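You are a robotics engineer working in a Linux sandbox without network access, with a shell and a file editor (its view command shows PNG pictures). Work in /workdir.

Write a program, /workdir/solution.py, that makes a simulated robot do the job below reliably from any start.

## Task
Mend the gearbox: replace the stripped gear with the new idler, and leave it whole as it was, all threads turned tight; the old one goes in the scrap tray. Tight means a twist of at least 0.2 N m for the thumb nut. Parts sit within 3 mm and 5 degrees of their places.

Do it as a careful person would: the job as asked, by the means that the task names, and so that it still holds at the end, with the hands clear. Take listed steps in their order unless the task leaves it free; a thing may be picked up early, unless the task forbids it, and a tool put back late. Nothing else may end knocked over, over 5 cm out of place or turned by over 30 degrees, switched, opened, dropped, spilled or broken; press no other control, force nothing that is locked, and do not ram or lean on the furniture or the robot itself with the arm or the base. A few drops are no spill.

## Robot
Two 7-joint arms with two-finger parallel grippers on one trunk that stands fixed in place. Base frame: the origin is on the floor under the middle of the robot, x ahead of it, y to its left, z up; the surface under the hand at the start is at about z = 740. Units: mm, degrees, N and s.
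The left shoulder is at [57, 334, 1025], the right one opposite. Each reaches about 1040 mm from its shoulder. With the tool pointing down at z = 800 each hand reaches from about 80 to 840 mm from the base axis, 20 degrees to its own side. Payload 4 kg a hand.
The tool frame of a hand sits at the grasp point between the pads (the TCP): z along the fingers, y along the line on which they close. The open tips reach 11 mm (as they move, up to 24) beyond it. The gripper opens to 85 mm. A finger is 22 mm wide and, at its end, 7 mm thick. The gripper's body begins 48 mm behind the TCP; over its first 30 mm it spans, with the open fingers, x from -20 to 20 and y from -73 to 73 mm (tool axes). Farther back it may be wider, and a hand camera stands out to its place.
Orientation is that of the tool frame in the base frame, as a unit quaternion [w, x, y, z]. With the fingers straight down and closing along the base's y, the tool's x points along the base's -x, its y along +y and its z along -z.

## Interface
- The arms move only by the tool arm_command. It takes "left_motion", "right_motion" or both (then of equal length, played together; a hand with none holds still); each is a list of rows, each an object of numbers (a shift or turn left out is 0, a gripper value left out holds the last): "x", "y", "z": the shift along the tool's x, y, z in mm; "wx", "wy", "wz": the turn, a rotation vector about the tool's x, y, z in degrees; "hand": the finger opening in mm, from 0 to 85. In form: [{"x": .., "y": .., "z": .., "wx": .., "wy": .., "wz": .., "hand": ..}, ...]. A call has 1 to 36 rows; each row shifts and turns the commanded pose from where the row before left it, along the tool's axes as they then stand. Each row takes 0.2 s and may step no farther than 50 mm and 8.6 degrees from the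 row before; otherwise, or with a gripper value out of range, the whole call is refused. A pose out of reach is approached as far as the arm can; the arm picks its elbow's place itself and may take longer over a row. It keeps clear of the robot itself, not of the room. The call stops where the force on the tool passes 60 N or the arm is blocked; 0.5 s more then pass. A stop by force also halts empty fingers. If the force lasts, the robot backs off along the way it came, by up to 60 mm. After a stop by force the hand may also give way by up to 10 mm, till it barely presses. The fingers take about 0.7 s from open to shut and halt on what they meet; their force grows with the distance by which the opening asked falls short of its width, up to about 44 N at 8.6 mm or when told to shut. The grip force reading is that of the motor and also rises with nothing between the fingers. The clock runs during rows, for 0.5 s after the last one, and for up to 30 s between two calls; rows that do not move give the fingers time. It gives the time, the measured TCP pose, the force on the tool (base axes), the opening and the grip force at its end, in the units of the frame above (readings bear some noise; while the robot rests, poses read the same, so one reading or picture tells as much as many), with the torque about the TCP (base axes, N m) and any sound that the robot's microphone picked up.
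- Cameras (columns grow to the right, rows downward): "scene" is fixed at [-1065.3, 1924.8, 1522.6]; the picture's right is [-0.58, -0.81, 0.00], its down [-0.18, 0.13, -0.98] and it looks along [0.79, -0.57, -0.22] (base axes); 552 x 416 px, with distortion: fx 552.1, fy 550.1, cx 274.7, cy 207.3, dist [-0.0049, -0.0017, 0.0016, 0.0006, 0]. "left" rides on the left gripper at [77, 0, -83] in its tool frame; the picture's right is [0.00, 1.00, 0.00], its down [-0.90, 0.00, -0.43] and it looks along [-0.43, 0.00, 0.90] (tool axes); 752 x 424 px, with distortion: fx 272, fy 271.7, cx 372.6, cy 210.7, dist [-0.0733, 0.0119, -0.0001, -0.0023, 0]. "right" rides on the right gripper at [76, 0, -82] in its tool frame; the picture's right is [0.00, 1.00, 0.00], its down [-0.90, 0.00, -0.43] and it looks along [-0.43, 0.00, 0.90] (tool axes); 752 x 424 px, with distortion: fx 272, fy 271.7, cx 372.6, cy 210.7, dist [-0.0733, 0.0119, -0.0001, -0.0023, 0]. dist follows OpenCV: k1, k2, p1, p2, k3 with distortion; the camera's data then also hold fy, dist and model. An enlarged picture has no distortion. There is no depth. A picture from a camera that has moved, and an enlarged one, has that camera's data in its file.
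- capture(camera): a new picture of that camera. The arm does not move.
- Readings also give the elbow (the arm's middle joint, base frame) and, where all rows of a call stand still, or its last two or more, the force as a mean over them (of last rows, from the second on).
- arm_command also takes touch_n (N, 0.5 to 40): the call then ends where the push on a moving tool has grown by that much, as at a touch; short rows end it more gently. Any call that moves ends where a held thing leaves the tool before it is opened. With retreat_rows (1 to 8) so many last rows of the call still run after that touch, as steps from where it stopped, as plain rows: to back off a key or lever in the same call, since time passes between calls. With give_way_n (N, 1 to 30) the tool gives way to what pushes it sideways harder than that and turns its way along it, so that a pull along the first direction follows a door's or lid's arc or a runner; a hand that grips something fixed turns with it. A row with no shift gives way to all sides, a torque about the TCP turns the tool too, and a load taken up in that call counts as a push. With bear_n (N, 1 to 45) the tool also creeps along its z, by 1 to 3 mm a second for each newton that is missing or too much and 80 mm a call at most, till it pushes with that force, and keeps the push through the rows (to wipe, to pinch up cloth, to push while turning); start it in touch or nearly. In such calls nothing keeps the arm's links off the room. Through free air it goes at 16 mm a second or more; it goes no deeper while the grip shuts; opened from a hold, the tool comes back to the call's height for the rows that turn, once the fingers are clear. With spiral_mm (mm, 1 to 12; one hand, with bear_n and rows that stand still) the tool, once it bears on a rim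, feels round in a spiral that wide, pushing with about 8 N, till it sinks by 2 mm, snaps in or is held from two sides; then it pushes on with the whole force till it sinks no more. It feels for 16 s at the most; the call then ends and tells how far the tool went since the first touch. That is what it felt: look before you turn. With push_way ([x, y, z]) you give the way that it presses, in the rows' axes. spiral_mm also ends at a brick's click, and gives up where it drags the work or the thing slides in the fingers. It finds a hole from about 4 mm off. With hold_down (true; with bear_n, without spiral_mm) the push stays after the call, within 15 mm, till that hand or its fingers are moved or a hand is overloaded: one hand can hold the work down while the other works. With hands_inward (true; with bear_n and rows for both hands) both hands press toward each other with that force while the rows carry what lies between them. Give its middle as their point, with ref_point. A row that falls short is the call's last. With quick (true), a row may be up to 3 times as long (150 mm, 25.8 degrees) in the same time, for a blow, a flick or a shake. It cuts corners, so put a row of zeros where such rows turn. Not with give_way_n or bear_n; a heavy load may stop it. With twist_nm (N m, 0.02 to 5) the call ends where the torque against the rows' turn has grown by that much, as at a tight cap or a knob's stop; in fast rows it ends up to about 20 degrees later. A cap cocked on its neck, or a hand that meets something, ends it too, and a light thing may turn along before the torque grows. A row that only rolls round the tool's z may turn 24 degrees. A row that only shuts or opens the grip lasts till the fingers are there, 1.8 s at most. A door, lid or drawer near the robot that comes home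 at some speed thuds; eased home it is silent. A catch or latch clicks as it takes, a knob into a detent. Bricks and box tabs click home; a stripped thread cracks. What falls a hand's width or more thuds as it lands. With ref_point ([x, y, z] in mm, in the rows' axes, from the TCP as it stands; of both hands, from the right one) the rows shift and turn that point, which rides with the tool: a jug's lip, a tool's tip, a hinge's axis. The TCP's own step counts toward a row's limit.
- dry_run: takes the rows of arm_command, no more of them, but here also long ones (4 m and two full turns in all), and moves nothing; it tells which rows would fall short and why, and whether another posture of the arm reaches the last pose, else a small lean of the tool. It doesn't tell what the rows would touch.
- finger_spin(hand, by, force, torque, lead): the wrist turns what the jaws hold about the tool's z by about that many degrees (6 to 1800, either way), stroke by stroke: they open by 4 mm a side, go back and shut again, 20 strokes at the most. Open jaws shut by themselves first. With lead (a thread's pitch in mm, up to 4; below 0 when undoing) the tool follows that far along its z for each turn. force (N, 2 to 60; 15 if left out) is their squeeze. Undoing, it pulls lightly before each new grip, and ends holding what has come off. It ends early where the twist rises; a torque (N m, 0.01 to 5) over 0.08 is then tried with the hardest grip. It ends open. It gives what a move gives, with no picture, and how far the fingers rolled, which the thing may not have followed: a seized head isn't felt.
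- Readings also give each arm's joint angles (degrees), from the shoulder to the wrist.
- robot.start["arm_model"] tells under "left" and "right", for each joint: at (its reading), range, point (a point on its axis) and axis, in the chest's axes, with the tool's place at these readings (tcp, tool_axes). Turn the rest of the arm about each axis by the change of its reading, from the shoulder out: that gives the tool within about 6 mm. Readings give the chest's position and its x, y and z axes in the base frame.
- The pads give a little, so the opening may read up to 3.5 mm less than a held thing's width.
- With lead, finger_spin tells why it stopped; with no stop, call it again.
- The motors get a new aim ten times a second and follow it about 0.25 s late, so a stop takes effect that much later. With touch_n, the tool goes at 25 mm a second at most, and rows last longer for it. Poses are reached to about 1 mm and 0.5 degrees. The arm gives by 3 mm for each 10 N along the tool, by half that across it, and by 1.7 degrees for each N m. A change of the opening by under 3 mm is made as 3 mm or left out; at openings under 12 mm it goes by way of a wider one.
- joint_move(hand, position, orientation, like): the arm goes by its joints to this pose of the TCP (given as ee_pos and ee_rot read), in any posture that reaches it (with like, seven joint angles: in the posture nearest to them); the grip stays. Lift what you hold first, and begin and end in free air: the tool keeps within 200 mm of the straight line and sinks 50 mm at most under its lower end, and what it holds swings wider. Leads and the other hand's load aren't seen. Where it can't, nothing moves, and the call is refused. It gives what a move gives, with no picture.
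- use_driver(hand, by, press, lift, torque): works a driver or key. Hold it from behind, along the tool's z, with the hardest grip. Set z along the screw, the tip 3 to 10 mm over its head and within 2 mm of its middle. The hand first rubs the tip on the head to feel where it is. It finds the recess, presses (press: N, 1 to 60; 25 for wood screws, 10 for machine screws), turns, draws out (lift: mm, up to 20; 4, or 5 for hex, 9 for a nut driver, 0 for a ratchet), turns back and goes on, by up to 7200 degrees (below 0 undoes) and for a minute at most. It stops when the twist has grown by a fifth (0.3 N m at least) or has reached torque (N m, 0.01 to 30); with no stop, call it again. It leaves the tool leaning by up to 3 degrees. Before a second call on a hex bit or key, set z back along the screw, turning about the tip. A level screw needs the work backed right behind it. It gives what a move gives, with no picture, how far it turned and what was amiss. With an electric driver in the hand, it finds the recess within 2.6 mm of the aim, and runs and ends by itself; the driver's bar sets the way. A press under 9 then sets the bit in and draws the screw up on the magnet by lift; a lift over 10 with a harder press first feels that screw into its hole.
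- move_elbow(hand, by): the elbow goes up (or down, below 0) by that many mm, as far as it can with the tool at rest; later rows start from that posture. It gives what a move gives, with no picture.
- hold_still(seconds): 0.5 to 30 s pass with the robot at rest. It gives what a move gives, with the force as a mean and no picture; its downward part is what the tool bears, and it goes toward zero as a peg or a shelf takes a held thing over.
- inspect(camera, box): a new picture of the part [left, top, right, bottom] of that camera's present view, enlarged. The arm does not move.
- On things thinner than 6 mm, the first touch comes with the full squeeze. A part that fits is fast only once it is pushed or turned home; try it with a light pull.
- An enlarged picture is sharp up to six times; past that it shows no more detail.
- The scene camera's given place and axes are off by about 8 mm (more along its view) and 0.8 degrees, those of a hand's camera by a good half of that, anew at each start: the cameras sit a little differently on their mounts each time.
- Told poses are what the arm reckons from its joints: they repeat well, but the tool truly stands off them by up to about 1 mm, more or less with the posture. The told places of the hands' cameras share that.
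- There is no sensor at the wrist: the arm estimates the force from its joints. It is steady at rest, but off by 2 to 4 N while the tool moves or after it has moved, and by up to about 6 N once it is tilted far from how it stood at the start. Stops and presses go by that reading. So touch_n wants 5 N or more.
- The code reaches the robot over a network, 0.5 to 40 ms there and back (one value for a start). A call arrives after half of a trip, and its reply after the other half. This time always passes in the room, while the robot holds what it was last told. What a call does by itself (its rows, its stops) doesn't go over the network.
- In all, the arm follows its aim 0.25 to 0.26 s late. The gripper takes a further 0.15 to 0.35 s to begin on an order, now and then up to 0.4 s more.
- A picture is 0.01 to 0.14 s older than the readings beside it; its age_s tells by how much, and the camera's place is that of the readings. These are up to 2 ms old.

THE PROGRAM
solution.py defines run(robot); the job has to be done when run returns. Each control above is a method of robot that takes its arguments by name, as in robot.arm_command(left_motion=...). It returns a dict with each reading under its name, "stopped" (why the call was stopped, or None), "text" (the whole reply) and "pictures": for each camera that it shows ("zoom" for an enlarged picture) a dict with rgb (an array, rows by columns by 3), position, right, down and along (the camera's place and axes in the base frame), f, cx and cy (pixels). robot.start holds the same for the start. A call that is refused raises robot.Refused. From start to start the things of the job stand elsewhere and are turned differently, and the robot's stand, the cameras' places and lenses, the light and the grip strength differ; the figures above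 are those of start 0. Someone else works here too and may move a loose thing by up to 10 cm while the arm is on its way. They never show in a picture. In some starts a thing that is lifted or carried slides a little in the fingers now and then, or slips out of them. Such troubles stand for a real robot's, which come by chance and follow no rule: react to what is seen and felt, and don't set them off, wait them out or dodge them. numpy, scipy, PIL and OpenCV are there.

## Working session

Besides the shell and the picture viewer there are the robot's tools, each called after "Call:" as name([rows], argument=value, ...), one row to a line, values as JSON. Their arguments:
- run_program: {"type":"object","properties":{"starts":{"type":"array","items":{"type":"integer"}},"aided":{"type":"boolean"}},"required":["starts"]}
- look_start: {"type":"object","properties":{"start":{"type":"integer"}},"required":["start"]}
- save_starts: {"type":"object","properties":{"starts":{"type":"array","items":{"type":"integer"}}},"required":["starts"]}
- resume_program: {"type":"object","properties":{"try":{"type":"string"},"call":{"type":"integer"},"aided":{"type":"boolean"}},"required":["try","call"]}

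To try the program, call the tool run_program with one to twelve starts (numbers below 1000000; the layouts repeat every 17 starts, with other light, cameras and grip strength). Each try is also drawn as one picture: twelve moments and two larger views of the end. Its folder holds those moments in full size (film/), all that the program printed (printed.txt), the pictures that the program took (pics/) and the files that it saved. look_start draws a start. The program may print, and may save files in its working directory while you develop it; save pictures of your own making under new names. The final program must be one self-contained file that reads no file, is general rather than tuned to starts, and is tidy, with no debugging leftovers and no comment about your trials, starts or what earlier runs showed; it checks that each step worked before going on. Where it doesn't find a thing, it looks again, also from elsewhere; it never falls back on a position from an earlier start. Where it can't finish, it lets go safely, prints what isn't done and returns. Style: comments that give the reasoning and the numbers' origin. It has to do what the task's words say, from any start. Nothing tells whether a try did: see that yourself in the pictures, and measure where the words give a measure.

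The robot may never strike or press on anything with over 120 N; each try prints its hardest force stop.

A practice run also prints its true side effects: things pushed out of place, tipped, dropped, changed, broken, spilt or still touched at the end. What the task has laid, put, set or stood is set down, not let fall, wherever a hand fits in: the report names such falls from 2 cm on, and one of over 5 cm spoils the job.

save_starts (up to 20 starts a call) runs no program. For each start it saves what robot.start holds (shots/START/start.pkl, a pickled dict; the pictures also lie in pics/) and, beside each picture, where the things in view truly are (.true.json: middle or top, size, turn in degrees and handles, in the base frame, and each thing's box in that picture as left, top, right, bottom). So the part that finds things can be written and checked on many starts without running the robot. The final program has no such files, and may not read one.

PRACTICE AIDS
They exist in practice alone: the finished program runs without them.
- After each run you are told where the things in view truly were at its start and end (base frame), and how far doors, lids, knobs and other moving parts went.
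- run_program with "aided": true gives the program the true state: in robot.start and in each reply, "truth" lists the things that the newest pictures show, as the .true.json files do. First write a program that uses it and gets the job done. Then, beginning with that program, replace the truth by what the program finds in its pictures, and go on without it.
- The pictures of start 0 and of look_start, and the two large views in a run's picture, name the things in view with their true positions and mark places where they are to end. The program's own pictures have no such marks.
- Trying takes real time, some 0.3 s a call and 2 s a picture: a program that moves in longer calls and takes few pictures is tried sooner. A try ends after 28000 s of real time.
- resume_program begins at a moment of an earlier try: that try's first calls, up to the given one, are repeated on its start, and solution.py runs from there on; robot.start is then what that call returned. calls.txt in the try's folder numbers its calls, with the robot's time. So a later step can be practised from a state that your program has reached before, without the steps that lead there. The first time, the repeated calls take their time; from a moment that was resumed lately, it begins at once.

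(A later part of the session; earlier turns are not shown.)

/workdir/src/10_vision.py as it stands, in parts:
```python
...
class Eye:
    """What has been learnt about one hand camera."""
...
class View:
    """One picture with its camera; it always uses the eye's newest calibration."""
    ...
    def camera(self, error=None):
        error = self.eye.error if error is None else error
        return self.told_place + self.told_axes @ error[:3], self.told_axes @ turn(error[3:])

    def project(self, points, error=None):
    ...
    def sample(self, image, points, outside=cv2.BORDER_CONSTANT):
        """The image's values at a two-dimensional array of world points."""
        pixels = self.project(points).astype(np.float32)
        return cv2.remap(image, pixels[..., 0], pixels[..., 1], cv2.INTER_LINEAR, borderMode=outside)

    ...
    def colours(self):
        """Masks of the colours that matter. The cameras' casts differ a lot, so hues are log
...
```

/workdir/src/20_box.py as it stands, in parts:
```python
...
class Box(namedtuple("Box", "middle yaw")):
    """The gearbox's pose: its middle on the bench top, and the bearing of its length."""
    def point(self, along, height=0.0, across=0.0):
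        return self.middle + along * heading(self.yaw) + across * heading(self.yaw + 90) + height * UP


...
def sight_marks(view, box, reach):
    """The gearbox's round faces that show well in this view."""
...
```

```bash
            self.travel(hand, Pose(place, hand.yaw_at(place, roll), np.zeros(3)))
            self.views.append(hand.look())

    def update_map(self):
        things = {"gearbox": Footprint(self.box.middle, self.box.yaw, BOX_HALF, GEAR_SEAT + 3),
                  "gearbox top": Footprint(self.box.middle, self.box.yaw, COVER_HALF, NUT_SEAT + NUT.height)}
        self.map.survey(self.views, things)
        tray, share = match_tray(self.views, self.map.points, self.map.top)
        dbg('tray', tray, share)  #DBG
        if share > 0.5:
            self.tray = things["tray"] = tray
        for place, _ in round_patches(self.views, "white", 24, BENCH_Z + GEAR_FACE, self.map.points):
            if self.map.top[self.map.cells(place)] and self.map.is_low(place):
                things["idler"] = Footprint(place, 0.0, (IDLER.radius,) * 2, IDLER.height)
                break
        dbg('idler', things.get('idler'))  #DBG
        self.map.survey(self.views, things)
        dbg_map(self)  #DBG

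    def calibrate(self, hand):
        """Look at the nuts and the knob from all sides. Rolling the wrist shows how the camera
        sits beside the tool's axis, leaning it how far the camera is behind the fingertips."""
        self.use(hand)
        along = min(STUD_AT, key=lambda a: gap(self.box.point(a), hand.shoulder))
        focus, box, sightings, views = self.box.point(0.5 * along), self.box, [], []
        overview = self.viewpoint(hand, focus, 10, 0.0, self.HIGH - BENCH_Z)
        if overview is not None:
            self.travel(hand, overview, 85.0)
            self.views.append(hand.look())
            self.update_map()
        for stances in (((10, 0), (100, -20), (100, 0), (190, 0), (280, -20), (280, 0)),
                        ((235, 0), (145, -15), (145, 0), (55, 0), (10, 20))):
            for roll, lean in stances:
                pose = self.viewpoint(hand, focus, roll, lean)
                if pose is None:
                    continue
                self.travel(hand, pose, 85.0)
                views.append(hand.look())
                sightings += sight_marks(views[-1], box, 28.0 if len(views) < 4 else 12.0)
                if len(sightings) > 1:
                    box, _ = adjust(hand.eye, box, sightings)
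            # Now that the places are known, find every face again, close to where it belongs.
            sightings = [s for view in views for s in sight_marks(view, box, 3.0)]
            if len(sightings) < 2:
                continue
            box, misses = adjust(hand.eye, box, sightings)
            good = [s for s, miss in zip(sightings, misses) if miss < 0.6]
            dbg('calibrated', hand.name, hand.eye.error, box, len(views), misses.round(1))  #DBG
            dbg_save('cal_' + hand.name, (views, box))  #DBG
            if len(good) >= 8 and len({id(s[0]) for s in good}) >= 4:
                hand.box, _ = adjust(hand.eye, box, good)
                self.box = hand.box
                self.views += views
                return
        raise Failed(f"the {hand.name} camera couldn't be calibrated on the gearbox")

    def list_parts(self):
        box = self.box
        self.nuts = {along: Part(NUT, f"thumb nut {k + 1}", box.point(along, NUT_SEAT + NUT.height))
                     for k, along in enumerate(STUD_AT)}
        self.cover = Part(COVER, "cover", box.point(SHAFT_AT, COVER_SEAT + COVER.height), box.yaw)
        self.old_gear = Part(OLD_GEAR, "stripped gear", box.point(SHAFT_AT, GEAR_SEAT + OLD_GEAR.height))
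        seen = self.map.things.get("idler")
        self.idler = Part(IDLER, "idler", at_height(seen.middle if seen else box.middle, box.middle[2] + IDLER.height))
        self.parts = [*self.nuts.values(), self.cover, self.old_gear, self.idler]
        # Nothing is taken apart before the new gear has been seen.
        if seen is None:
            self.approach(self.idler, None, None)
            self.map.note(self.idler.label, self.idler.footprint())
        # The cover needs the most room, so its place is booked before the nuts get theirs.
        plan = self.plan(COVER, [self.station_of(self.cover)])
        if plan is None:
            raise Failed("the cover is out of reach")
        station = self.free_station(self.cover, plan[0], plan[1], self.cover.face, self.cover_station(self.box))
        self.map.note(self.cover.label, Part(COVER, "", station.face, station.yaw).footprint())

    def cover_station(self, box):
        return Station(box.point(SHAFT_AT, COVER_SEAT + COVER.height), box.yaw, SMALL_LEAN, True)

    # ---- threads
    def nut_hand(self, along):
        face = self.box.point(along)
        return min(self.hands, key=lambda hand: gap(face, hand.shoulder))

    def stroke_yaws(self, hand, face):
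        """The widest range of yaw through which the hand can turn above a stud."""
        grip, yaws = planned_grip(NUT, 0), hand.yaws(face, 6.0)
        strains = np.array([self.strain(hand, grip.pose(face, yaw), hover=25.0) for yaw in yaws])
        if np.isfinite(strains.min()):
            for allowed in (4.0, 7.0, 20.0):
                runs, count = ndimage.label(strains < strains.min() + allowed)
                run = max((yaws[runs == k + 1] for k in range(count)), key=len)
                if run[-1] - run[0] >= (150 if allowed < 20 else 60):
                    spare = max(0.0, run[-1] - run[0] - self.STROKE_MOST) / 2
                    return run[0] + spare, run[-1] - spare
        raise Failed("the hand has no room to turn a thumb nut")

    def nut_rise(self, hand, along):
        """How high the nut between the open fingers stands over its seat, or None. It is on its
        stud's axis, so its place in the picture tells that much better than its size would."""
        seat = hand.box.point(along, NUT_SEAT + NUT.height)
        guess = at_height(seat, hand.pose.to_world(planned_grip(NUT, 0).face)[2])
        view = hand.zoom(guess, 24.0)
        face = find_face(view, NUT.rings, guess, 5.0, 3)
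        if face.quality < 0.5:
            return None
        place = view.camera()[0]
        ray = face.centre - place
        height = place[2] + ray[2] * (ray[:2] @ (seat - place)[:2]) / (ray[:2] @ ray[:2])
        dbg('nut rise %.2f' % (height - seat[2]), 'by size', face.centre - seat, 'q %.2f' % face.quality)  #DBG
        return float(height - seat[2])

    def stroke(self, hand, angle):
        """Shut on the nut and turn it, following its thread."""
        hand.set_opening(0)
        if abs(hand.opening - NUT.width) > 3.5:
            raise Mishap("the nut is not between the fingers")
        stopped = hand.send(roll_rows(angle, THREAD_PITCH))
        dbg('stroke', hand.pose.place, 'yaw %.0f' % hand.pose.yaw, 'w', hand.opening, hand.readings[hand.name + '_wrist_force'], hand.readings[hand.name + '_wrist_torque'][2], stopped or '')  #DBG
        if stopped:
            raise Mishap(f"turning the nut was cut short ({stopped})")

    def wind_back(self, hand, yaw):
        stopped = hand.send([{"hand": self.LOOSE_OPENING}] + roll_rows(yaw - hand.pose.yaw))
        if stopped:
            raise Mishap(f"turning the open hand back was cut short ({stopped})")

    def comes_up(self, hand):
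        """A light pull: 4 mm up is 13 N on the arm's springs. Tells whether the nut follows."""
        before = hand.pose.place[2]
        hand.send([{"z": -2.0}] * 2 + [{}] * 2)
        dbg('pull %.1f' % (hand.pose.place[2] - before))  #DBG
        if hand.pose.place[2] - before > 2.2:
            return True
        hand.send([{"z": 2.0}] * 2)
        return False

    def stand_over_nut(self, hand, along, rise, yaw):
        """Put the open fingers round the nut, with the tool on the stud's axis."""
        face = hand.box.point(along, NUT_SEAT + NUT.height + rise)
        pose = planned_grip(NUT, 0).pose(face, yaw)
        if gap(hand.pose.place, pose.place) > 4 or abs(hand.pose.yaw - yaw) > 10 or hand.pose.place[2] > pose.place[2] + 8:
            self.travel(hand, pose.raised(28), NUT.width + 14)
            hand.move([pose.raised(NUT.depth + 6)], 8.0)
            if hand.feel(pose) and hand.pose.place[2] > pose.place[2] + 3:
                raise Mishap("the fingers met something over the nut")
        hand.move([pose], 4.0)

    def take_nut_off(self, along):
        nut, hand = self.nuts[along], self.nut_hand(along)
        seat = hand.box.point(along, NUT_SEAT + NUT.height)
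        if gap(nut.face, seat) < 3 and nut.face[2] > seat[2] - 5:
            self.use(hand)
            self.unscrew(hand, along)
        else:
            hand = self.take(nut)
        self.lay_aside(hand, Station(seat, None, (0,), True))

    def unscrew(self, hand, along):
        nut = self.nuts[along]
        seat = hand.box.point(along, NUT_SEAT + NUT.height)
        low, high = self.stroke_yaws(hand, seat)
        rise, seen = max(0.0, nut.face[2] - seat[2]), False
        self.stand_over_nut(hand, along, rise, low)
        level = self.nut_rise(hand, along)
        if level is None:
            raise Mishap("the nut is not to be seen on its stud")
        zero = level - rise
        for _ in range(int(2 * THREAD_LENGTH * 360 / (high - low))):
            self.stroke(hand, high - hand.pose.yaw)
            rise += THREAD_PITCH * (high - low) / 360
            if rise > THREAD_LENGTH - 0.3 and self.comes_up(hand):
                hand.part, hand.grip = nut, planned_grip(NUT, 0)
                self.lift(hand)
                return
            self.wind_back(hand, low)
            # Till it is seen to rise, the fingers may be slipping on a tight nut.
            if not seen:
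                level = self.nut_rise(hand, along)
                if level is not None:
                    rise = max(0.0, level - zero)
                    seen = rise > 0.3
                    self.stand_over_nut(hand, along, rise, low)
            nut.face = seat + rise * UP
        raise Failed(f"{nut.label} doesn't come off")

    def fit_nut(self, along):
        nut, hand = self.nuts[along], self.nut_hand(along)
        seat = hand.box.point(along, NUT_SEAT + NUT.height)
        low, high = self.stroke_yaws(hand, seat)
        if gap(nut.face, seat) > 3 or nut.face[2] < seat[2] - 5:
            self.take(nut, Station(seat, None, (0,), True), [hand])
            self.start_thread(hand, along, low, high)
        self.use(hand)
        self.tighten(hand, along, low, high)

    def start_thread(self, hand, along, low, high):
        """Lower the nut onto the stud and turn it about its own axis till a pull shows it fast."""
        nut, start = hand.part, hand.box.point(along, NUT_SEAT + NUT.height + THREAD_LENGTH)
        self.lower_onto(hand, start, lambda grip: high, STUD_TOP - NUT_SEAT - THREAD_LENGTH, 2.5)
        # 1.5 mm on the arm's springs is a push of 4 N, which keeps the threads in touch.
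        face = hand.pose.to_world(hand.grip.face)
        face = at_height(start, face[2] - 1.5)
        drop = THREAD_PITCH * (high - low) / 360
        stopped = hand.move([hand.grip.pose(face - share * drop * UP, high + share * (low - high))
                             for share in np.linspace(0, 1, int((high - low) / 8) + 1)], 2.0)
        hand.send([{"z": -1.5}])
        if stopped or self.comes_up(hand):
            self.lift(hand)
            raise Mishap(f"{nut.label} didn't take the thread")
        hand.part, nut.face = None, start - drop * UP
        self.wind_back(hand, high)

    def tighten(self, hand, along, low, high):
        """Turn the nut down till the fingers, with their whole force, slip on it. That takes
        0.3 to 0.4 N m, more than the 0.2 asked for and far too little to harm the thread.
        The arm's torque estimate is too coarse to show this, so the camera does: the nut is
        down on its seat and a further stroke no longer lowers it."""
        nut, seat = self.nuts[along], hand.box.point(along, NUT_SEAT + NUT.height)
        drop = THREAD_PITCH * (high - low) / 360
        rise, last = nut.face[2] - seat[2], None
        for _ in range(int(2 * THREAD_LENGTH / drop)):
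            if last is not None or rise == nut.face[2] - seat[2]:
                self.stand_over_nut(hand, along, max(rise, drop / 2), high)
            if rise < 0.2:
                level = self.nut_rise(hand, along)
                if None not in (level, last) and last - level < 0.4 * drop:
                    if level > 1.5:
                        raise Failed(f"{nut.label} binds {level:.1f} mm above its seat")
                    nut.face = seat
                    hand.move([hand.pose.raised(NUT.depth + 14)], 8.0)
                    return
                last = level
            self.stroke(hand, low - hand.pose.yaw)
            self.wind_back(hand, high)
            rise -= drop
        raise Failed(f"{nut.label} doesn't come tight")

    # ---- fitting parts on pins
    def lower_onto(self, hand, seat, yaw_for, entry, slack):
        """Lower the held part over its pins till its face is within slack of the seat; entry is
        how far above the seat it meets them. The chamfers catch it from about 2 mm off. If it
        lands on the pins, it is measured again and then tried a little to each side."""
        part = hand.part
        for shift in ((0, 0), (0, 0), (1.5, 0), (-1.5, 0), (0, 1.5), (0, -1.5)):
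            self.travel(hand, hand.grip.pose(seat, yaw_for(hand.grip)).raised(entry + 12))
            if not self.check_grip(hand) or np.linalg.norm(hand.grip.tilt) > 12:
                break
            pose = hand.grip.pose(seat + [*shift, 0], yaw_for(hand.grip))
            # Two short legs: the second takes out what the joints' friction left of the first.
            hand.move([pose.raised(entry + 8)], 6.0)
            hand.move([pose.raised(entry + 4)], 4.0)
            off = hand.pose.place - pose.place  #DBG
            hand.feel(pose.raised(-4))
            above = hand.pose.place[2] - pose.place[2]
            dbg('lowered', part.label, 'above %.1f' % above, 'off before', off[:2], 'after', (hand.pose.place - pose.place)[:2], 'yaw off %.1f' % (hand.pose.yaw - pose.yaw))  #DBG
            if part.kind is IDLER and slack < above < entry - 6:
                above = self.mesh(hand, seat, pose)
            if above < slack:
                return
            self.lift(hand)
        raise Mishap(f"the {part.label} doesn't go down to its seat")

    def mesh(self, hand, seat, pose):
        """The idler rests on the other gears' teeth: turn it to and fro under a light push till
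        the teeth find their gaps. Gives how far it is still above the seat."""
        for by in (4, 8, -4, -8, 12, -12, 20, -20):
            height = hand.pose.place[2] - pose.place[2]
            hand.move([hand.grip.pose(seat, pose.yaw + by).raised(height - 1.0)], 2.0)
            hand.feel(hand.grip.pose(seat, pose.yaw + by).raised(-4))
            above = hand.pose.place[2] - pose.place[2]
            dbg('mesh', by, 'above %.1f' % above)  #DBG
            if above < 2.5:
                break
        return above

    def is_seated(self, hand, part, seat):
        """After letting go: the part's face is where it belongs."""
        part.face = seat
        view = hand.zoom(seat, 36.0)
        face = find_face(view, part.kind.rings, seat, 6.0, 3)
        dbg('seated?', part.label, face.centre - seat, 'q %.2f' % face.quality)  #DBG
        return face.quality > 0.4 and gap(face.centre, seat) < 2.5 and abs(face.centre[2] - seat[2]) < 3.5

    # ---- cover and gears
    def take_cover_off(self):
        hand = self.take(self.cover)
        self.lay_aside(hand, self.cover_station(hand.box))

    def find_tray(self, views):
        """Look for the tray in these views, or else in new ones, near its last place and then all over."""
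        near = self.tray.middle if self.tray else self.box.middle
        tray, share = match_tray(views, self.map.points, self.map.top)
        dbg('tray', tray, share)  #DBG
        if share > 0.6:
            self.tray = tray
            self.map.note("tray", tray)
        return share > 0.6 and gap(tray.middle, near) < 10

    def tray_station(self):
        face = at_height(self.tray.middle, self.box.middle[2] + TRAY_FLOOR + OLD_GEAR.height)
        return Station(face, None, ANY_LEAN[:9], True)

    def scrap_old_gear(self):
        gear = self.old_gear
        if self.tray is None:
            self.find_tray(self.views_of(self.box.middle, height=300.0))
            if self.tray is None:
                raise Failed("no scrap tray is to be seen")
        on_shaft = gear.face[2] > BENCH_Z + GEAR_SEAT + OLD_GEAR.height - 5
        if on_shaft:
            # Its teeth show how the new gear's have to stand to mesh with both neighbours.
            self.approach(gear, self.tray_station(), None)
            self.mesh_phase = gear.yaw
        hand = self.take(gear, self.tray_station())
        for _ in range(TRIES):
            pose = self.best_pose(hand, hand.grip, self.tray_station())[1]
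            if pose is None:
                break
            self.travel(hand, pose.raised(35))
            if self.find_tray([hand.look()]) and self.set_down(hand, self.tray_station()):
                return
        raise Mishap("the stripped gear couldn't be set down in the tray")

    def fit_idler(self):
        seat_for = lambda box: box.point(SHAFT_AT, GEAR_SEAT + IDLER.height)
        hand = self.take(self.idler, Station(seat_for(self.box), None, SMALL_LEAN, True))
        seat = seat_for(hand.box)
        station = Station(seat, self.mesh_phase, SMALL_LEAN, True)
        pose = self.best_pose(hand, hand.grip, station, 360 / TEETH)[1]
        if pose is None:
            raise Mishap("the idler's shaft is out of reach with this grip")
        self.lower_onto(hand, seat, lambda grip: pose.yaw + wrap(self.mesh_phase - grip.twist - pose.yaw, 360 / TEETH),
                        SHAFT_TOP - GEAR_SEAT, 2.5)
        self.release(hand)
        if not self.is_seated(hand, self.idler, seat):
            raise Mishap("the idler is not on its seat")

    def fit_cover(self):
        hand = self.take(self.cover, self.cover_station(self.box))
        station = self.cover_station(hand.box)
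        pose = self.best_pose(hand, hand.grip, station)[1]
        if pose is None:
            raise Mishap("the cover's place is out of reach with this grip")
        self.lower_onto(hand, station.face, lambda grip: pose.yaw + wrap(station.yaw - grip.twist - pose.yaw),
                        STUD_TOP - COVER_SEAT, 2.5)
        self.release(hand)
        if not self.is_seated(hand, self.cover, station.face):
            raise Mishap("the cover is not on its seat")

    def finish(self):
        for hand in self.hands:
            self.park(hand)

    # ---- running the steps
    def persist(self, step):
        """Do a step, and after a mishap free the hands and do it again."""
        for _ in range(TRIES):
            try:
                return step()
            except Mishap as mishap:
                print(f"Trying again: {mishap}.")
                self.free_hands()
        raise Failed("it went wrong too often")

    def free_hands(self):
        for hand in self.hands:
            if hand.part is not None:
                try:
                    self.lay_aside(hand)
                except Mishap as mishap:
                    print(f"While setting it down: {mishap}.")
            elif hand not in self.parked and hand.pose.place[2] < BENCH_Z + 110:
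                hand.set_opening(max(hand.opening, 40.0))
                hand.move([hand.pose.raised(30)], 8.0)


def run(robot):
    job = Job(robot)
    steps = job.steps()
    for number, (name, step) in enumerate(steps):
        try:
            dbg('=====', name)  #DBG
            job.persist(step)
        except (Failed, robot.Refused) as trouble:
            print(f"Stopped: {trouble}. Not done: " + "; ".join(name for name, _ in steps[number:]) + ".")
            job.free_hands()
            job.finish()
            return
    print("Done: the new idler is in, the gearbox is closed and tight, the stripped gear is in the tray.")
EOF
cat >> src/10_vision.py <<'EOF'
def cover_bearing(view, knob, normal, expected):
    """The bearing of the cover's length, from its brass bush to its knob, or None."""
    ex, ey = plane_axes(normal)
    level = knob - (COVER.height - BUSH_HEIGHT) * normal
    for by in (0, 20, -20, 40, -40, 60, -60, 80, -80, 100, -100, 120, -120, 140, -140, 160, -160, 180):
        angle = np.radians(expected + by)
        guess = level - BUSH_BACK * (ex * np.cos(angle) + ey * np.sin(angle))
        if view.sees(guess, 5):
            bush = find_face(view, BUSH_RINGS, guess, 10.0, 2, normal=normal)
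            dbg('   bush', by, 'q %.2f' % bush.quality, 'dist %.2f' % np.linalg.norm(level - bush.centre))  #DBG
            if bush.quality > 0.4 and abs(np.linalg.norm(level - bush.centre) - BUSH_BACK) < 1.5:
                return bearing([(level - bush.centre) @ ex, (level - bush.centre) @ ey])
    return None


EOF
python3 - <<'EOF'
s=open('/workdir/src/20_box.py').read()
s=s.replace('def match_tray(views, area):','def match_tray(views, area, allowed):')
s=s.replace("        i, j = np.unravel_index(np.argmax(score), score.shape)\n        if score[i, j] > best[0]:\n            best = (score[i, j], Footprint","        i, j = np.unravel_index(np.argmax(np.where(allowed, score, -9)), score.shape)\n        if score[i, j] > best[0]:\n            best = (score[i, j], Footprint")
open('/workdir/src/20_box.py','w').write(s)
s=open('/workdir/src/40_map.py').read()
s=s.replace('''    def clearance(self, points):''','''    def is_low(self, place):
        """Neither a leaflet nor a known thing is at this place."""
        cell = self.cells(place)
        return not self.paper[cell] and not any(self.covered(p)[cell] for p in self.things.values())

    def clearance(self, points):''')
s=s.replace("        inside = ndimage","        self.paper = paper > 0\n        inside = ndimage")
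open('/workdir/src/40_map.py','w').write(s)
EOF
cat > dev/debug_tail.py <<'EOF'


# ======================================================================== development only
import pickle, time, traceback
np.set_printoptions(suppress=True, precision=2, linewidth=220)
_T = {'t': 0.0}
_log = open('log.txt', 'w')
def dbg(*a):
    print('%4.0f' % _T['t'], *a, file=_log); _log.flush()
def dbg_save(name, obj):
    views, box = obj
    pickle.dump(([v.picture for v in views], views[0].eye.error, views[0].eye.bench_tint, tuple(box)), open(name + '.pkl', 'wb'))
def dbg_map(job):
    m = job.map
    h = m.ground.copy()
    im = np.zeros(h.shape + (3,), np.uint8)
    im[m.top > 0] = (60, 60, 60); im[m.bare] = (60, 140, 60)
    im[h > 0] = np.stack([h * 0 + 255, 255 - h * 0.9, h * 0.9], -1)[h > 0].astype(np.uint8)
    for p in m.things.values(): im[m.covered(p)] = im[m.covered(p)] // 2 + np.array([0, 0, 120], np.uint8)
    cv2.imwrite('map.png', cv2.resize(im[::-1, ::-1], None, fx=2, fy=2, interpolation=cv2.INTER_NEAREST))
_view_init = View.__init__
def _init(self, picture, eye):
    _view_init(self, picture, eye); self.picture = picture
View.__init__ = _init
class Spy:
    def __init__(s, robot):
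        s._r = robot; s.start = robot.start; s.Refused = robot.Refused; s.replies = []; s.npic = 0
    def __getattr__(s, name):
        def call(**kw):
            r = getattr(s._r, name)(**kw)
            _T['t'] = r.get('time', _T['t'])
            s.replies.append((name, kw, r))
            extra = [x for x in r['text'].split('\n') if not x.startswith(('left_', 'right_', 'chest', 'time', 'left joints', 'right joints'))]
            if name == 'arm_command':
                extra = [x for x in extra if 'changed by as much' not in x]
                if extra: dbg('   call', len(s.replies), extra)
            elif name in ('capture', 'inspect'):
                dbg('   pic call', len(s.replies), name)
            return r
        return call
_run = run
def run(robot):
    spy = Spy(robot)
    t0 = time.process_time()
    try:
        _run(spy)
    except Exception:
        print(traceback.format_exc()[-900:])
    print('time', _T['t'], 'calls', len(spy.replies), 'cpu %.0f' % (time.process_time() - t0))
    reps = []
    for name, kw, r in spy.replies:
        r = dict(r)
        if 'pictures' in r: r['pictures'] = {k: dict(v, rgb=cv2.imencode('.png', v['rgb'])[1]) for k, v in r['pictures'].items()}
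        reps.append((name, kw, r))
    pickle.dump((dict(robot.start), reps), open('replies.pkl', 'wb'))
EOF
cat > dev/build.py <<'EOF'
import glob,sys,re
s=''.join(open(f).read() for f in sorted(glob.glob('/workdir/src/*.py')))
if 'final' in sys.argv:
    s=''.join(l for l in s.splitlines(True) if not l.rstrip().endswith('#DBG'))
else:
    s+=open('/workdir/dev/debug_tail.py').read()
    if len(sys.argv)>1: s+=open(sys.argv[1]).read()
open('/workdir/solution.py','w').write(s)
compile(s,'solution.py','exec'); print(len(s.splitlines()),'lines')
EOF
cat > /tmp/only_survey.py <<'EOF'
_steps = Job.steps
Job.steps = lambda self: _steps(self)[:1]
EOF
python3 dev/build.py /tmp/only_survey.py; python3 -m pyflakes solution.py 2>/dev/null | head
```

```text
1619 lines
```

```bash
cd /workdir && wc -l src/*.py dev/debug_tail.py; python3 -c "import pyflakes" 
```

```text
   86 src/00_head.py
  251 src/10_vision.py
  129 src/20_box.py
  180 src/30_hand.py
  111 src/40_map.py
  361 src/50_work.py
  444 src/60_job.py
   55 dev/debug_tail.py
 1617 totalTraceback (most recent call last):
  File "<string>", line 1, in <module>
    import pyflakes
ModuleNotFoundError: No module named 'pyflakes'
```

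Call:
run_program(starts=[0,2,8,10,15,16])

```text
start 0: the program ran to its end; ended at 51 s after 31 calls; force stops 0; side effects: none; picture: runs/011_start0/film.png
truly, at the start (base frame, mm): output gear middle [630.0, 28.0, 778.0], turned -90.0 degrees; idler middle [675.0, 267.0, 751.0], turned 72.0 degrees; gearbox cover middle [630.0, 65.0, 799.0], turned -90.0 degrees; thumb nut middle [630.0, 149.0, 805.0], turned -90.0 degrees; thumb nut middle [630.0, -19.0, 805.0], turned -90.0 degrees; stripped gear middle [630.0, 78.0, 778.0], turned -83.0 degrees; steer scrap top [640.0, -155.0, 744.0], turned -90.0 degrees; scrap tray middle [640.0, -155.0, 752.0], turned -90.0 degrees; drive shoe middle [570.0, 435.0, 759.0], turned -90.0 degrees; sampler barrel middle [655.0, 405.0, 780.0], turned -90.0 degrees; leaflet middle [898.0, -7.0, 873.0], turned -75.0 degrees
truly, at the end (base frame, mm): output gear middle [630.0, 28.0, 778.0], turned -90.0 degrees; idler middle [675.0, 267.0, 751.0], turned 72.0 degrees; gearbox cover middle [630.0, 65.0, 799.0], turned -90.0 degrees; thumb nut middle [630.0, 149.0, 805.0], turned -90.0 degrees; thumb nut middle [630.0, -19.0, 805.0], turned -90.0 degrees; stripped gear middle [630.0, 78.0, 778.0], turned -83.0 degrees; steer scrap top [640.0, -155.0, 744.0], turned -90.0 degrees; scrap tray middle [640.0, -155.0, 752.0], turned -90.0 degrees; leaflet middle [898.0, -7.0, 873.0], turned -75.0 degrees; sampler barrel middle [655.0, 405.0, 780.0], turned -90.0 degrees; drive shoe middle [570.0, 435.0, 759.0], turned -90.0 degrees
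Done: the new idler is in, the gearbox is closed and tight, the stripped gear is in the tray.
time 51.4 calls 31 cpu 11

start 2: the program ran to its end; ended at 64 s after 41 calls; force stops 0; side effects: none; picture: runs/011_start2/film.png
truly, at the start (base frame, mm): output gear middle [630.0, 28.0, 778.0], turned -90.0 degrees; idler middle [545.0, 8.0, 751.0], turned -57.0 degrees; gearbox cover middle [630.0, 65.0, 799.0], turned -90.0 degrees; thumb nut middle [630.0, 149.0, 805.0], turned -90.0 degrees; thumb nut middle [630.0, -19.0, 805.0], turned -90.0 degrees; stripped gear middle [630.0, 78.0, 778.0], turned -83.0 degrees; steer scrap top [640.0, -155.0, 744.0], turned -90.0 degrees; sampler barrel middle [655.0, 405.0, 780.0], turned -90.0 degrees; drive shoe middle [570.0, 435.0, 759.0], turned -90.0 degrees; leaflet middle [796.0, 142.0, 873.0], turned -87.0 degrees; scrap tray middle [640.0, -155.0, 752.0], turned -90.0 degrees
truly, at the end (base frame, mm): output gear middle [630.0, 28.0, 778.0], turned -90.0 degrees; idler middle [545.0, 8.0, 751.0], turned -57.0 degrees; gearbox cover middle [630.0, 65.0, 799.0], turned -90.0 degrees; thumb nut middle [630.0, 149.0, 805.0], turned -90.0 degrees; thumb nut middle [630.0, -19.0, 805.0], turned -90.0 degrees; stripped gear middle [630.0, 78.0, 778.0], turned -83.0 degrees; steer scrap top [640.0, -155.0, 744.0], turned -90.0 degrees; leaflet middle [796.0, 142.0, 873.0], turned -87.0 degrees; scrap tray middle [640.0, -155.0, 752.0], turned -90.0 degrees; sampler barrel middle [655.0, 405.0, 780.0], turned -90.0 degrees; drive shoe middle [570.0, 435.0, 759.0], turned -90.0 degrees
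Done: the new idler is in, the gearbox is closed and tight, the stripped gear is in the tray.
time 63.7 calls 41 cpu 14

start 8: the program ran to its end; ended at 51 s after 32 calls; force stops 0; side effects: none; picture: runs/011_start8/film.png
truly, at the start (base frame, mm): output gear middle [578.0, 70.0, 778.0], turned -180.0 degrees; idler middle [837.0, 10.0, 751.0], turned 63.0 degrees; gearbox cover middle [615.0, 70.0, 799.0], turned -180.0 degrees; thumb nut middle [699.0, 70.0, 805.0], turned -180.0 degrees; thumb nut middle [531.0, 70.0, 805.0], turned -180.0 degrees; stripped gear middle [628.0, 70.0, 778.0], turned -172.0 degrees; steer scrap top [611.0, -28.0, 744.0], turned -167.0 degrees; leaflet middle [624.0, -259.0, 873.0], turned 178.0 degrees; scrap tray middle [611.0, -28.0, 752.0], turned -167.0 degrees
truly, at the end (base frame, mm): output gear middle [578.0, 70.0, 778.0], turned -180.0 degrees; idler middle [837.0, 10.0, 751.0], turned 63.0 degrees; gearbox cover middle [615.0, 70.0, 799.0], turned -180.0 degrees; thumb nut middle [699.0, 70.0, 805.0], turned -180.0 degrees; thumb nut middle [531.0, 70.0, 805.0], turned -180.0 degrees; stripped gear middle [628.0, 70.0, 778.0], turned -172.0 degrees; steer scrap top [611.0, -28.0, 744.0], turned -167.0 degrees; scrap tray middle [611.0, -28.0, 752.0], turned -167.0 degrees; leaflet middle [624.0, -259.0, 873.0], turned 178.0 degrees; sampler barrel middle [955.0, 45.0, 780.0], turned -180.0 degrees
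Done: the new idler is in, the gearbox is closed and tight, the stripped gear is in the tray.
time 51.1 calls 32 cpu 10

start 10: the program ran to its end; ended at 50 s after 31 calls; force stops 0; side effects: none; picture: runs/011_start10/film.png
truly, at the start (base frame, mm): output gear middle [680.0, 78.0, 778.0], turned -90.0 degrees; idler middle [766.0, 289.0, 751.0], turned 171.0 degrees; gearbox cover middle [680.0, 115.0, 799.0], turned -90.0 degrees; thumb nut middle [680.0, 199.0, 805.0], turned -90.0 degrees; thumb nut middle [680.0, 31.0, 805.0], turned -90.0 degrees; stripped gear middle [680.0, 128.0, 778.0], turned -83.0 degrees; steer scrap top [690.0, -105.0, 744.0], turned -90.0 degrees; scrap tray middle [690.0, -105.0, 752.0], turned -90.0 degrees; drive shoe middle [620.0, 485.0, 759.0], turned -90.0 degrees; sampler barrel middle [705.0, 455.0, 780.0], turned -90.0 degrees
truly, at the end (base frame, mm): output gear middle [680.0, 78.0, 778.0], turned -90.0 degrees; gearbox cover middle [680.0, 115.0, 799.0], turned -90.0 degrees; thumb nut middle [680.0, 199.0, 805.0], turned -90.0 degrees; thumb nut middle [680.0, 31.0, 805.0], turned -90.0 degrees; stripped gear middle [680.0, 128.0, 778.0], turned -83.0 degrees; steer scrap top [690.0, -105.0, 744.0], turned -90.0 degrees; scrap tray middle [690.0, -105.0, 752.0], turned -90.0 degrees; leaflet middle [997.0, 63.0, 873.0], turned -100.0 degrees; sampler barrel middle [705.0, 455.0, 780.0], turned -90.0 degrees; drive shoe middle [620.0, 485.0, 759.0], turned -90.0 degrees
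Done: the new idler is in, the gearbox is closed and tight, the stripped gear is in the tray.
time 49.8 calls 31 cpu 9

start 15: the program ran to its end; ended at 53 s after 32 calls; force stops 0; side effects: none; picture: runs/011_start15/film.png
truly, at the start (base frame, mm): output gear middle [578.0, -30.0, 778.0], turned -180.0 degrees; idler middle [676.0, 44.0, 751.0], turned -18.0 degrees; gearbox cover middle [615.0, -30.0, 799.0], turned -180.0 degrees; thumb nut middle [699.0, -30.0, 805.0], turned -180.0 degrees; thumb nut middle [531.0, -30.0, 805.0], turned -180.0 degrees; stripped gear middle [629.0, -30.0, 778.0], turned -172.0 degrees; steer scrap top [395.0, -40.0, 744.0], turned -180.0 degrees; leaflet middle [560.0, -338.0, 873.0], turned 171.0 degrees; scrap tray middle [395.0, -40.0, 752.0], turned -180.0 degrees
truly, at the end (base frame, mm): output gear middle [578.0, -30.0, 778.0], turned -180.0 degrees; idler middle [676.0, 44.0, 751.0], turned -18.0 degrees; gearbox cover middle [615.0, -30.0, 799.0], turned -180.0 degrees; thumb nut middle [699.0, -30.0, 805.0], turned -180.0 degrees; thumb nut middle [531.0, -30.0, 805.0], turned -180.0 degrees; stripped gear middle [629.0, -30.0, 778.0], turned -172.0 degrees; steer scrap top [395.0, -40.0, 744.0], turned -180.0 degrees; scrap tray middle [395.0, -40.0, 752.0], turned -180.0 degrees; leaflet middle [560.0, -338.0, 873.0], turned 171.0 degrees; sampler barrel middle [955.0, -55.0, 780.0], turned -180.0 degrees
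Done: the new idler is in, the gearbox is closed and tight, the stripped gear is in the tray.
time 52.9 calls 32 cpu 10

start 16: the program ran to its end; ended at 50 s after 30 calls; force stops 0; side effects: none; picture: runs/011_start16/film.png
truly, at the start (base frame, mm): output gear middle [680.0, -22.0, 778.0], turned -90.0 degrees; idler middle [772.0, 53.0, 751.0], turned 121.0 degrees; gearbox cover middle [680.0, 15.0, 799.0], turned -90.0 degrees; thumb nut middle [680.0, 99.0, 805.0], turned -90.0 degrees; thumb nut middle [680.0, -69.0, 805.0], turned -90.0 degrees; stripped gear middle [680.0, 28.0, 778.0], turned -83.0 degrees; steer scrap top [690.0, -205.0, 744.0], turned -90.0 degrees; scrap tray middle [690.0, -205.0, 752.0], turned -90.0 degrees; drive shoe middle [620.0, 385.0, 759.0], turned -90.0 degrees
truly, at the end (base frame, mm): output gear middle [680.0, -22.0, 778.0], turned -90.0 degrees; idler middle [772.0, 53.0, 751.0], turned 121.0 degrees; gearbox cover middle [680.0, 15.0, 799.0], turned -90.0 degrees; thumb nut middle [680.0, 99.0, 805.0], turned -90.0 degrees; thumb nut middle [680.0, -69.0, 805.0], turned -90.0 degrees; stripped gear middle [680.0, 28.0, 778.0], turned -83.0 degrees; steer scrap top [690.0, -205.0, 744.0], turned -90.0 degrees; scrap tray middle [690.0, -205.0, 752.0], turned -90.0 degrees; leaflet middle [976.0, 79.0, 873.0], turned -83.0 degrees; sampler barrel middle [705.0, 355.0, 780.0], turned -90.0 degrees; drive shoe middle [620.0, 385.0, 759.0], turned -90.0 degrees
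Done: the new idler is in, the gearbox is closed and tight, the stripped gear is in the tray.
time 49.7 calls 30 cpu 10
```

```bash
cd /workdir && for s in 0 2 8 10 15 16; do echo "--- $s"; grep -v "pic call\|travel" runs/011_start$s/log.txt | sed 's/array//g; s/Footprint//; s/np.float64//g' | awk '!/tray|idler/ || NR>9' | cut -c1-250; done; grep travel runs/011_start16/log.txt | cut -c1-150; python3 - <<'EOF'
import cv2,numpy as np
ims=[cv2.imread(f'/workdir/runs/011_start{s}/map.png')[:440,100:-100] for s in (0,2,8,10,15,16)]
cv2.imwrite('/tmp/a.png',cv2.resize(np.vstack([np.hstack(ims[:3]),np.hstack(ims[3:])]),None,fx=.75,fy=.75,interpolation=cv2.INTER_AREA))
EOF
```

```text
--- 0
   0 ===== find the gearbox and calibrate the cameras
   1 gearbox Box(middle=([629.,  62., 740.]), yaw=88.0) 4.827705383300781
  24 calibrated right [ -0.63   0.43 -11.53  -0.15  -0.56   0.09] Box(middle=([630.19,  64.49, 740.01]), yaw=89.8713416339572) 6 [0.3 0.4 0.1 0.1 0.4 0.5 0.3 0.2 0.2 0.3 0.2 0.4 0.1 0.2]
  51 calibrated left [ 6.37 -3.36 -7.01 -0.17  0.37 -0.03] Box(middle=([629.86,  64.55, 740.17]), yaw=89.77988108683498) 6 [0.3 0.2 0.1 0.1 0.2 0.2 0.2 0.2 0.2 0.1 0.2 0.3 0.7 0.1 0.3 0.2]
  51 tray (middle=([ 640., -160.,  740.]), yaw=90, half=(55.0, 45.0), height=25.0) 0.9996386170387268
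  51 idler (middle=([672., 264., 750.]), yaw=0.0, half=(26.0, 26.0), height=23.0)
--- 2
   0 ===== find the gearbox and calibrate the cameras
   1 gearbox Box(middle=([623.,  68., 740.]), yaw=88.0) 4.548340797424316
  24 calibrated right [ 1.    1.21 -2.52 -0.05  0.4   0.16] Box(middle=([629.91,  64.7 , 740.76]), yaw=90.13405987488201) 6 [0.1 0.3 0.3 0.2 0.3 0.1]
  37 calibrated right [ 1.01 -0.05 -2.62 -0.51  0.33  0.29] Box(middle=([630.02,  64.62, 740.13]), yaw=90.07348096981686) 11 [0.1 0.2 0.3 0.3 0.2 0.4 0.4 0.1 0.4 0.2 0.2 0.2 0.2 0.2]
  47 idler (middle=([544.,   8., 750.]), yaw=0.0, half=(26.0, 26.0), height=23.0)
  64 calibrated left [-0.41  2.86 -0.36  0.11 -0.44 -0.35] Box(middle=([630.07,  63.71, 739.97]), yaw=90.3684938461464) 6 [0.4 0.3 0.3 0.3 0.2 0.3 0.1 0.3 0.3 0.4 0.1 0.2 0.3]
  64 tray (middle=([ 640., -160.,  740.]), yaw=90, half=(55.0, 45.0), height=25.0) 0.9994091391563416
  64 idler (middle=([544.,   8., 750.]), yaw=0.0, half=(26.0, 26.0), height=23.0)
--- 8
   0 ===== find the gearbox and calibrate the cameras
   2 gearbox Box(middle=([611.,  80., 740.]), yaw=0.0) 4.14168643951416
  25 calibrated right [-0.59  3.71  9.18  0.05 -0.46 -0.42] Box(middle=([615.22,  69.87, 740.25]), yaw=-0.08329803732477743) 6 [0.2 0.2 0.4 0.4 0.1 0.2 0.3 0.3 0.2 0.2 0.6 0.3 0.1 0.2]
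  51 calibrated left [-0.92 -0.47 -1.95  0.19  0.01 -0.16] Box(middle=([615.25,  70.43, 740.48]), yaw=0.3503923730022443) 6 [0.  0.1 0.1 0.3 0.2 0.3 0.2 0.2 0.1 0.2 0.2 0.3 0.2 0.2 0.2 0.2 0.1]
  51 tray (middle=([612., -32., 740.]), yaw=6, half=(55.0, 45.0), height=25.0) 0.9962412118911743
  51 idler (middle=([836.,   8., 750.]), yaw=0.0, half=(26.0, 26.0), height=23.0)
--- 10
   0 ===== find the gearbox and calibrate the cameras
   1 gearbox Box(middle=([674., 116., 740.]), yaw=92.0) 4.504692554473877
  24 calibrated right [-2.15 -1.63  8.49 -0.03 -0.26  0.01] Box(middle=([680.06, 114.62, 740.57]), yaw=89.77500030738248) 6 [0.2 0.2 0.1 0.1 0.2 0.  0.1 0.4 0.2 0.1 0.3 0.2]
  50 calibrated left [ 1.13  2.87 -4.87 -0.   -0.18 -0.12] Box(middle=([679.76, 114.91, 740.4 ]), yaw=89.85834105891037) 6 [0.4 0.2 0.3 0.2 0.3 0.3 0.1 0.3 0.5 0.  0.2]
  50 tray (middle=([ 692., -112.,  740.]), yaw=90, half=(55.0, 45.0), height=25.0) 0.9989951848983765
  50 idler (middle=([764., 288., 750.]), yaw=0.0, half=(26.0, 26.0), height=23.0)
--- 15
   0 ===== find the gearbox and calibrate the cameras
   2 gearbox Box(middle=([611., -37., 740.]), yaw=0.0) 4.70315408706665
  25 calibrated right [ 3.31 -0.37 -6.39 -0.43  0.02 -0.24] Box(middle=([614.55, -29.48, 740.01]), yaw=0.36232022894418314) 6 [0.1 0.1 0.3 0.3 0.4 0.1 0.3 0.3 0.2 0.4 0.4 0.3 0.4 0.3 0.2 0.3]
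  53 calibrated left [ 0.13  5.38  2.08 -0.06  0.12 -0.13] Box(middle=([615.07, -29.54, 740.04]), yaw=0.4145474131401573) 6 [0.1 0.2 0.4 0.3 0.3 0.4 0.4 0.3 0.4 0.2 0.2 0.3 0.4 0.5 0.3]
  53 tray (middle=([392., -40., 740.]), yaw=0, half=(55.0, 45.0), height=25.0) 0.9996622204780579
  53 idler (middle=([672.,  44., 750.]), yaw=0.0, half=(26.0, 26.0), height=23.0)
--- 16
   0 ===== find the gearbox and calibrate the cameras
   0 gearbox Box(middle=([680.,  17., 740.]), yaw=92.0) 4.514665603637695
  23 calibrated right [-1.2  -0.79 10.64  0.13  0.08  0.01] Box(middle=([679.54,  14.8 , 741.67]), yaw=90.15009335337088) 6 [0.1 0.2 0.2 0.  0.2 0.2 0.3 0.2 0.2 0.3 0.3 0.1 0.3]
  50 calibrated left [-2.76  1.64  3.3   0.16 -0.02 -0.04] Box(middle=([679.53,  14.7 , 740.71]), yaw=89.67188554970825) 6 [0.2 0.2 0.3 0.3 0.2 0.2 0.2 0.1 0.1 0.4 0.1 0.1 0.3]
  50 tray (middle=([ 688., -200.,  740.]), yaw=90, half=(55.0, 45.0), height=25.0) 0.9908091425895691
  50 idler (middle=([768.,  52., 750.]), yaw=0.0, half=(26.0, 26.0), height=23.0)
   5 travel left [ 330.  470. 1100.] yaw 56 [0. 0. 0.] top 799 stretch 490 off 0.8 
   7 travel right [ 598.9   -60.02 1060.  ] yaw 17 [ 0. -0.  0.] top 799 stretch 698 off 0.5 
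   9 travel right [670.87 -38.93 870.  ] yaw 16 [0. 0. 0.] top 848 stretch 698 off 0.6 
  13 travel right [694.12 -68.16 870.  ] yaw -77 [ 0. 20.  0.] top 850 stretch 693 off 0.6 
  15 travel right [694.12 -68.16 870.  ] yaw -77 [0. 0. 0.] top 850 stretch 707 off 0.8 
  18 travel right [638.28 -37.63 870.  ] yaw -163 [0. 0. 0.] top 848 stretch 670 off 0.7 
  21 travel right [615.04  -8.4  870.  ] yaw -250 [ 0. 20.  0.] top 848 stretch 686 off 1.6 
  23 travel right [641.93   4.9  870.  ] yaw -250 [0. 0. 0.] top 850 stretch 693 off 0.7 
  30 travel right [ 330. -470. 1100.] yaw -56 [0. 0. 0.] top 848 stretch 490 off 1.6 
  33 travel left [ 607.49   92.64 1060.  ] yaw -14 [ 0. -0.  0.] top 799 stretch 693 off 1.8 
  36 travel left [674.58  58.01 870.  ] yaw -14 [0. 0. 0.] top 848 stretch 694 off 0.7 
  40 travel left [690.33 100.46 870.  ] yaw 80 [ 0. 20.  0.] top 850 stretch 678 off 0.4 
  41 travel left [690.33 100.46 870.  ] yaw 80 [0. 0. 0.] top 850 stretch 692 off 0.6 
  44 travel left [635.77  67.69 870.  ] yaw 165 [0. 0. 0.] top 848 stretch 655 off 0.9 
  48 travel left [641.14  25.34 870.  ] yaw 252 [ 0. 20.  0.] top 850 stretch 700 off 0.8 
  50 travel left [668.54  13.14 870.  ] yaw 252 [0. 0. 0.] top 850 stretch 708 off 1.0 
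```

View /tmp/a.png

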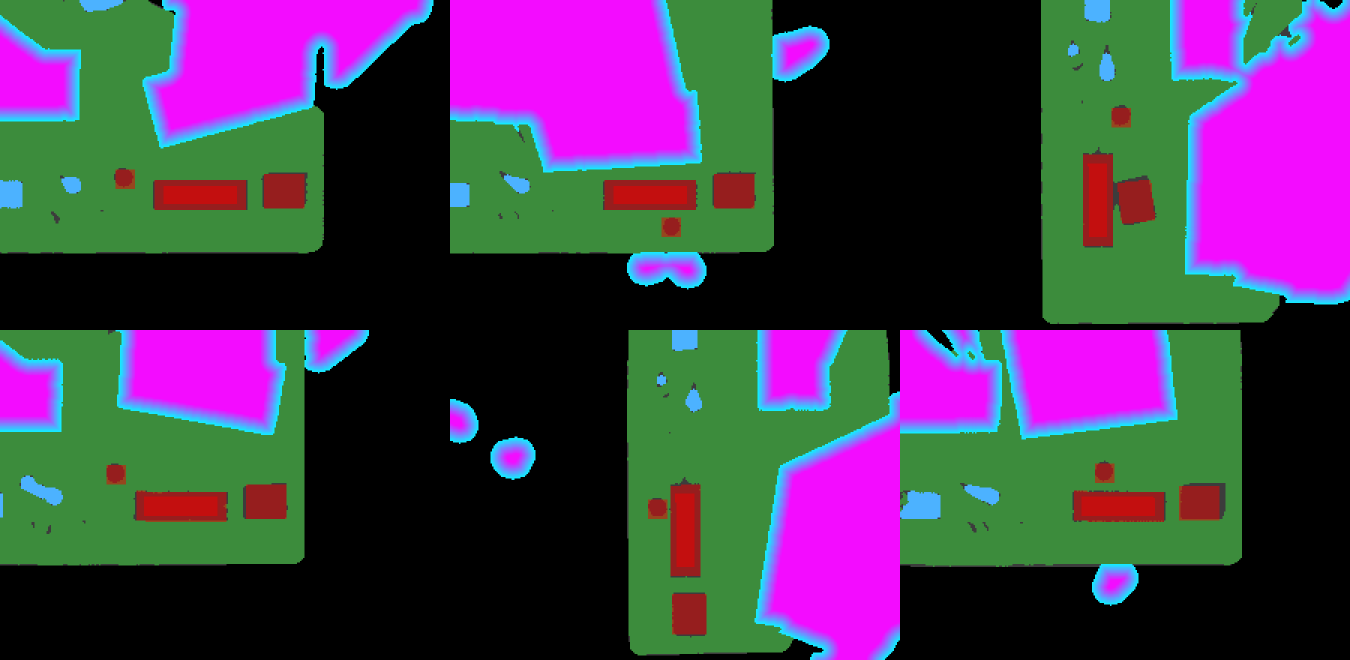

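```bash
cd /workdir && cat > dev/lib.py <<'EOF'
import pickle,json,sys,glob,time
exec(''.join(open(f).read() for f in sorted(glob.glob('/workdir/src/*.py'))))
np.set_printoptions(suppress=True,precision=2,linewidth=200)
def dbg(*a): pass
def dbg_save(*a): pass
def dbg_map(*a): pass
def load(run):
    start,reps=pickle.load(open(f'/workdir/runs/{run}/replies.pkl','rb'))
    return start,reps
def picture(reps,n):
    (k,p),=reps[n-1][2]['pictures'].items()
    return dict(p,rgb=cv2.imdecode(p['rgb'],1))
def eyes(run):
    out={}
    for h in ('left','right'):
        pics,err,tint,box=pickle.load(open(f'/workdir/runs/{run}/cal_{h}.pkl','rb'))
        e=Eye(); e.error=err; e.bench_tint=tint; out[h]=(e,Box(*box),[View(p,e) for p in pics])
    return out
def view_at(run,reps,n,E=None):
    E=E or eyes(run); return View(picture(reps,n),E[reps[n-1][1]['camera']][0])
def sheet(tiles,cols,out='/tmp/a.png'):
    tiles=list(tiles)
    while len(tiles)%cols: tiles.append(tiles[0]*0)
    cv2.imwrite(out,np.vstack([np.hstack(tiles[k:k+cols]) for k in range(0,len(tiles),cols)]))
EOF
cat > dev/t_model.py <<'EOF'
exec(open('/workdir/dev/lib.py').read())
res=[];rad={0:[],2:[]}
for run in sorted(glob.glob('runs/011_*')):
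    for h,(eye,box,views) in eyes(run.split('/')[1]).items():
        S=[s for v in views for s in sight_marks(v,box,3.0)]
        vs=list({id(s[0]):s[0] for s in S}.values())
        def f(v):
            b=Box(v[6:9],v[9]); ex=v[10:14]
            marks=[b.point(84+ex[0],74),b.point(-84-ex[0],74),b.point(13.4+ex[1],68+ex[2],ex[3])]
            r=[]
            for view,m,px,d in S:
                p=marks[m]+v[14:].reshape(-1,3)[vs.index(view)]
                r+=list((view.project(p,v[:6])-px)*d/view.focal[0]/0.1)
            return np.r_[r,v[:3]/5,v[3:6]/.5,(v[8]-740)/2,v[14:]/.4,ex/5]
        r=least_squares(f,np.r_[eye.error,box.middle,box.yaw,np.zeros(4+3*len(vs))],loss='soft_l1'); v=r.x
        b=Box(v[6:9],v[9]); ex=v[10:14]
        marks=[b.point(84+ex[0],74),b.point(-84-ex[0],74),b.point(13.4+ex[1],68+ex[2],ex[3])]
        for view,m,px,d in S:
            p=marks[m]+v[14:].reshape(-1,3)[vs.index(view)]
            rad[2 if m==2 else 0].append(np.linalg.norm(p-view.camera(v[:6])[0])/d)
        print(run[-7:],h,v[6:10],ex,'rms %.2f'%(np.sqrt(np.mean(r.fun[:2*len(S)]**2))*.1)); res.append(ex)
print(np.median(res,0),{k:(np.median(v),np.std(v)) for k,v in rad.items()})
# masks on the shoe
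tiles=[]
for run,c in (('011_start0',(600,420)),('011_start2',(600,420)),('011_start10',(650,470)),('011_start16',(650,370))):
    start,reps=load(run); E=eyes(run)
    vs=[View(start['pictures']['left'],E['left'][0])]+E['left'][2][:4]
    for v in vs:
        x,y=np.mgrid[-100:100,-100:100].astype(float); P=np.dstack([x+c[0],y+c[1],x*0+740])
        im=v.sample(v.rgb,P)[:,:,::-1].copy(); m=v.sample(v.colours()['bench'].astype(np.uint8),P)
        cv2.drawContours(im,cv2.findContours(m,cv2.RETR_LIST,1)[0],-1,(255,0,255),1); tiles.append(im)
sheet(tiles,5)
EOF
python3 dev/t_model.py
```

```text
_start0 left [629.79  64.59 740.44  89.74] [-0.19  0.14  0.04 -0.11] rms 0.07
_start0 right [630.09  64.61 740.13  89.92] [ 0.13 -0.23  0.99 -0.17] rms 0.09
start10 left [679.77 115.4  740.7   89.84] [-0.93  0.12  0.29 -0.08] rms 0.02
start10 right [680.24 114.82 740.51  89.8 ] [ 0.18  0.16 -0.2  -0.01] rms 0.03
start15 left [615.13 -29.52 739.93   0.43] [ 0.09 -0.19  0.54 -0.14] rms 0.03
start15 right [613.83 -29.55 740.71   0.39] [-1.37 -0.21  0.24 -0.09] rms 0.04
start16 left [679.39  14.64 740.26  89.47] [-0.21  0.24 -0.09 -0.  ] rms 0.07
start16 right [679.6   15.01 741.56  90.2 ] [ 0.34  0.07  0.04 -0.08] rms 0.04
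_start2 left [629.79  63.82 740.2   90.18] [-0.46  0.31  0.1  -0.08] rms 0.03
_start2 right [629.73  64.51 740.37  90.32] [-0.18  0.52 -1.1  -0.41] rms 0.03
_start8 left [615.19  70.46 740.51   0.38] [-0.14  0.07 -0.01 -0.03] rms 0.03
_start8 right [615.51  69.86 739.94  -0.02] [ 0.46  0.01  0.03 -0.14] rms 0.08
[-0.16  0.1   0.04 -0.09] {0: (np.float64(1.0095016521531033), np.float64(0.009655149962801021)), 2: (np.float64(1.0110975874657253), np.float64(0.009292702599751377))}
```

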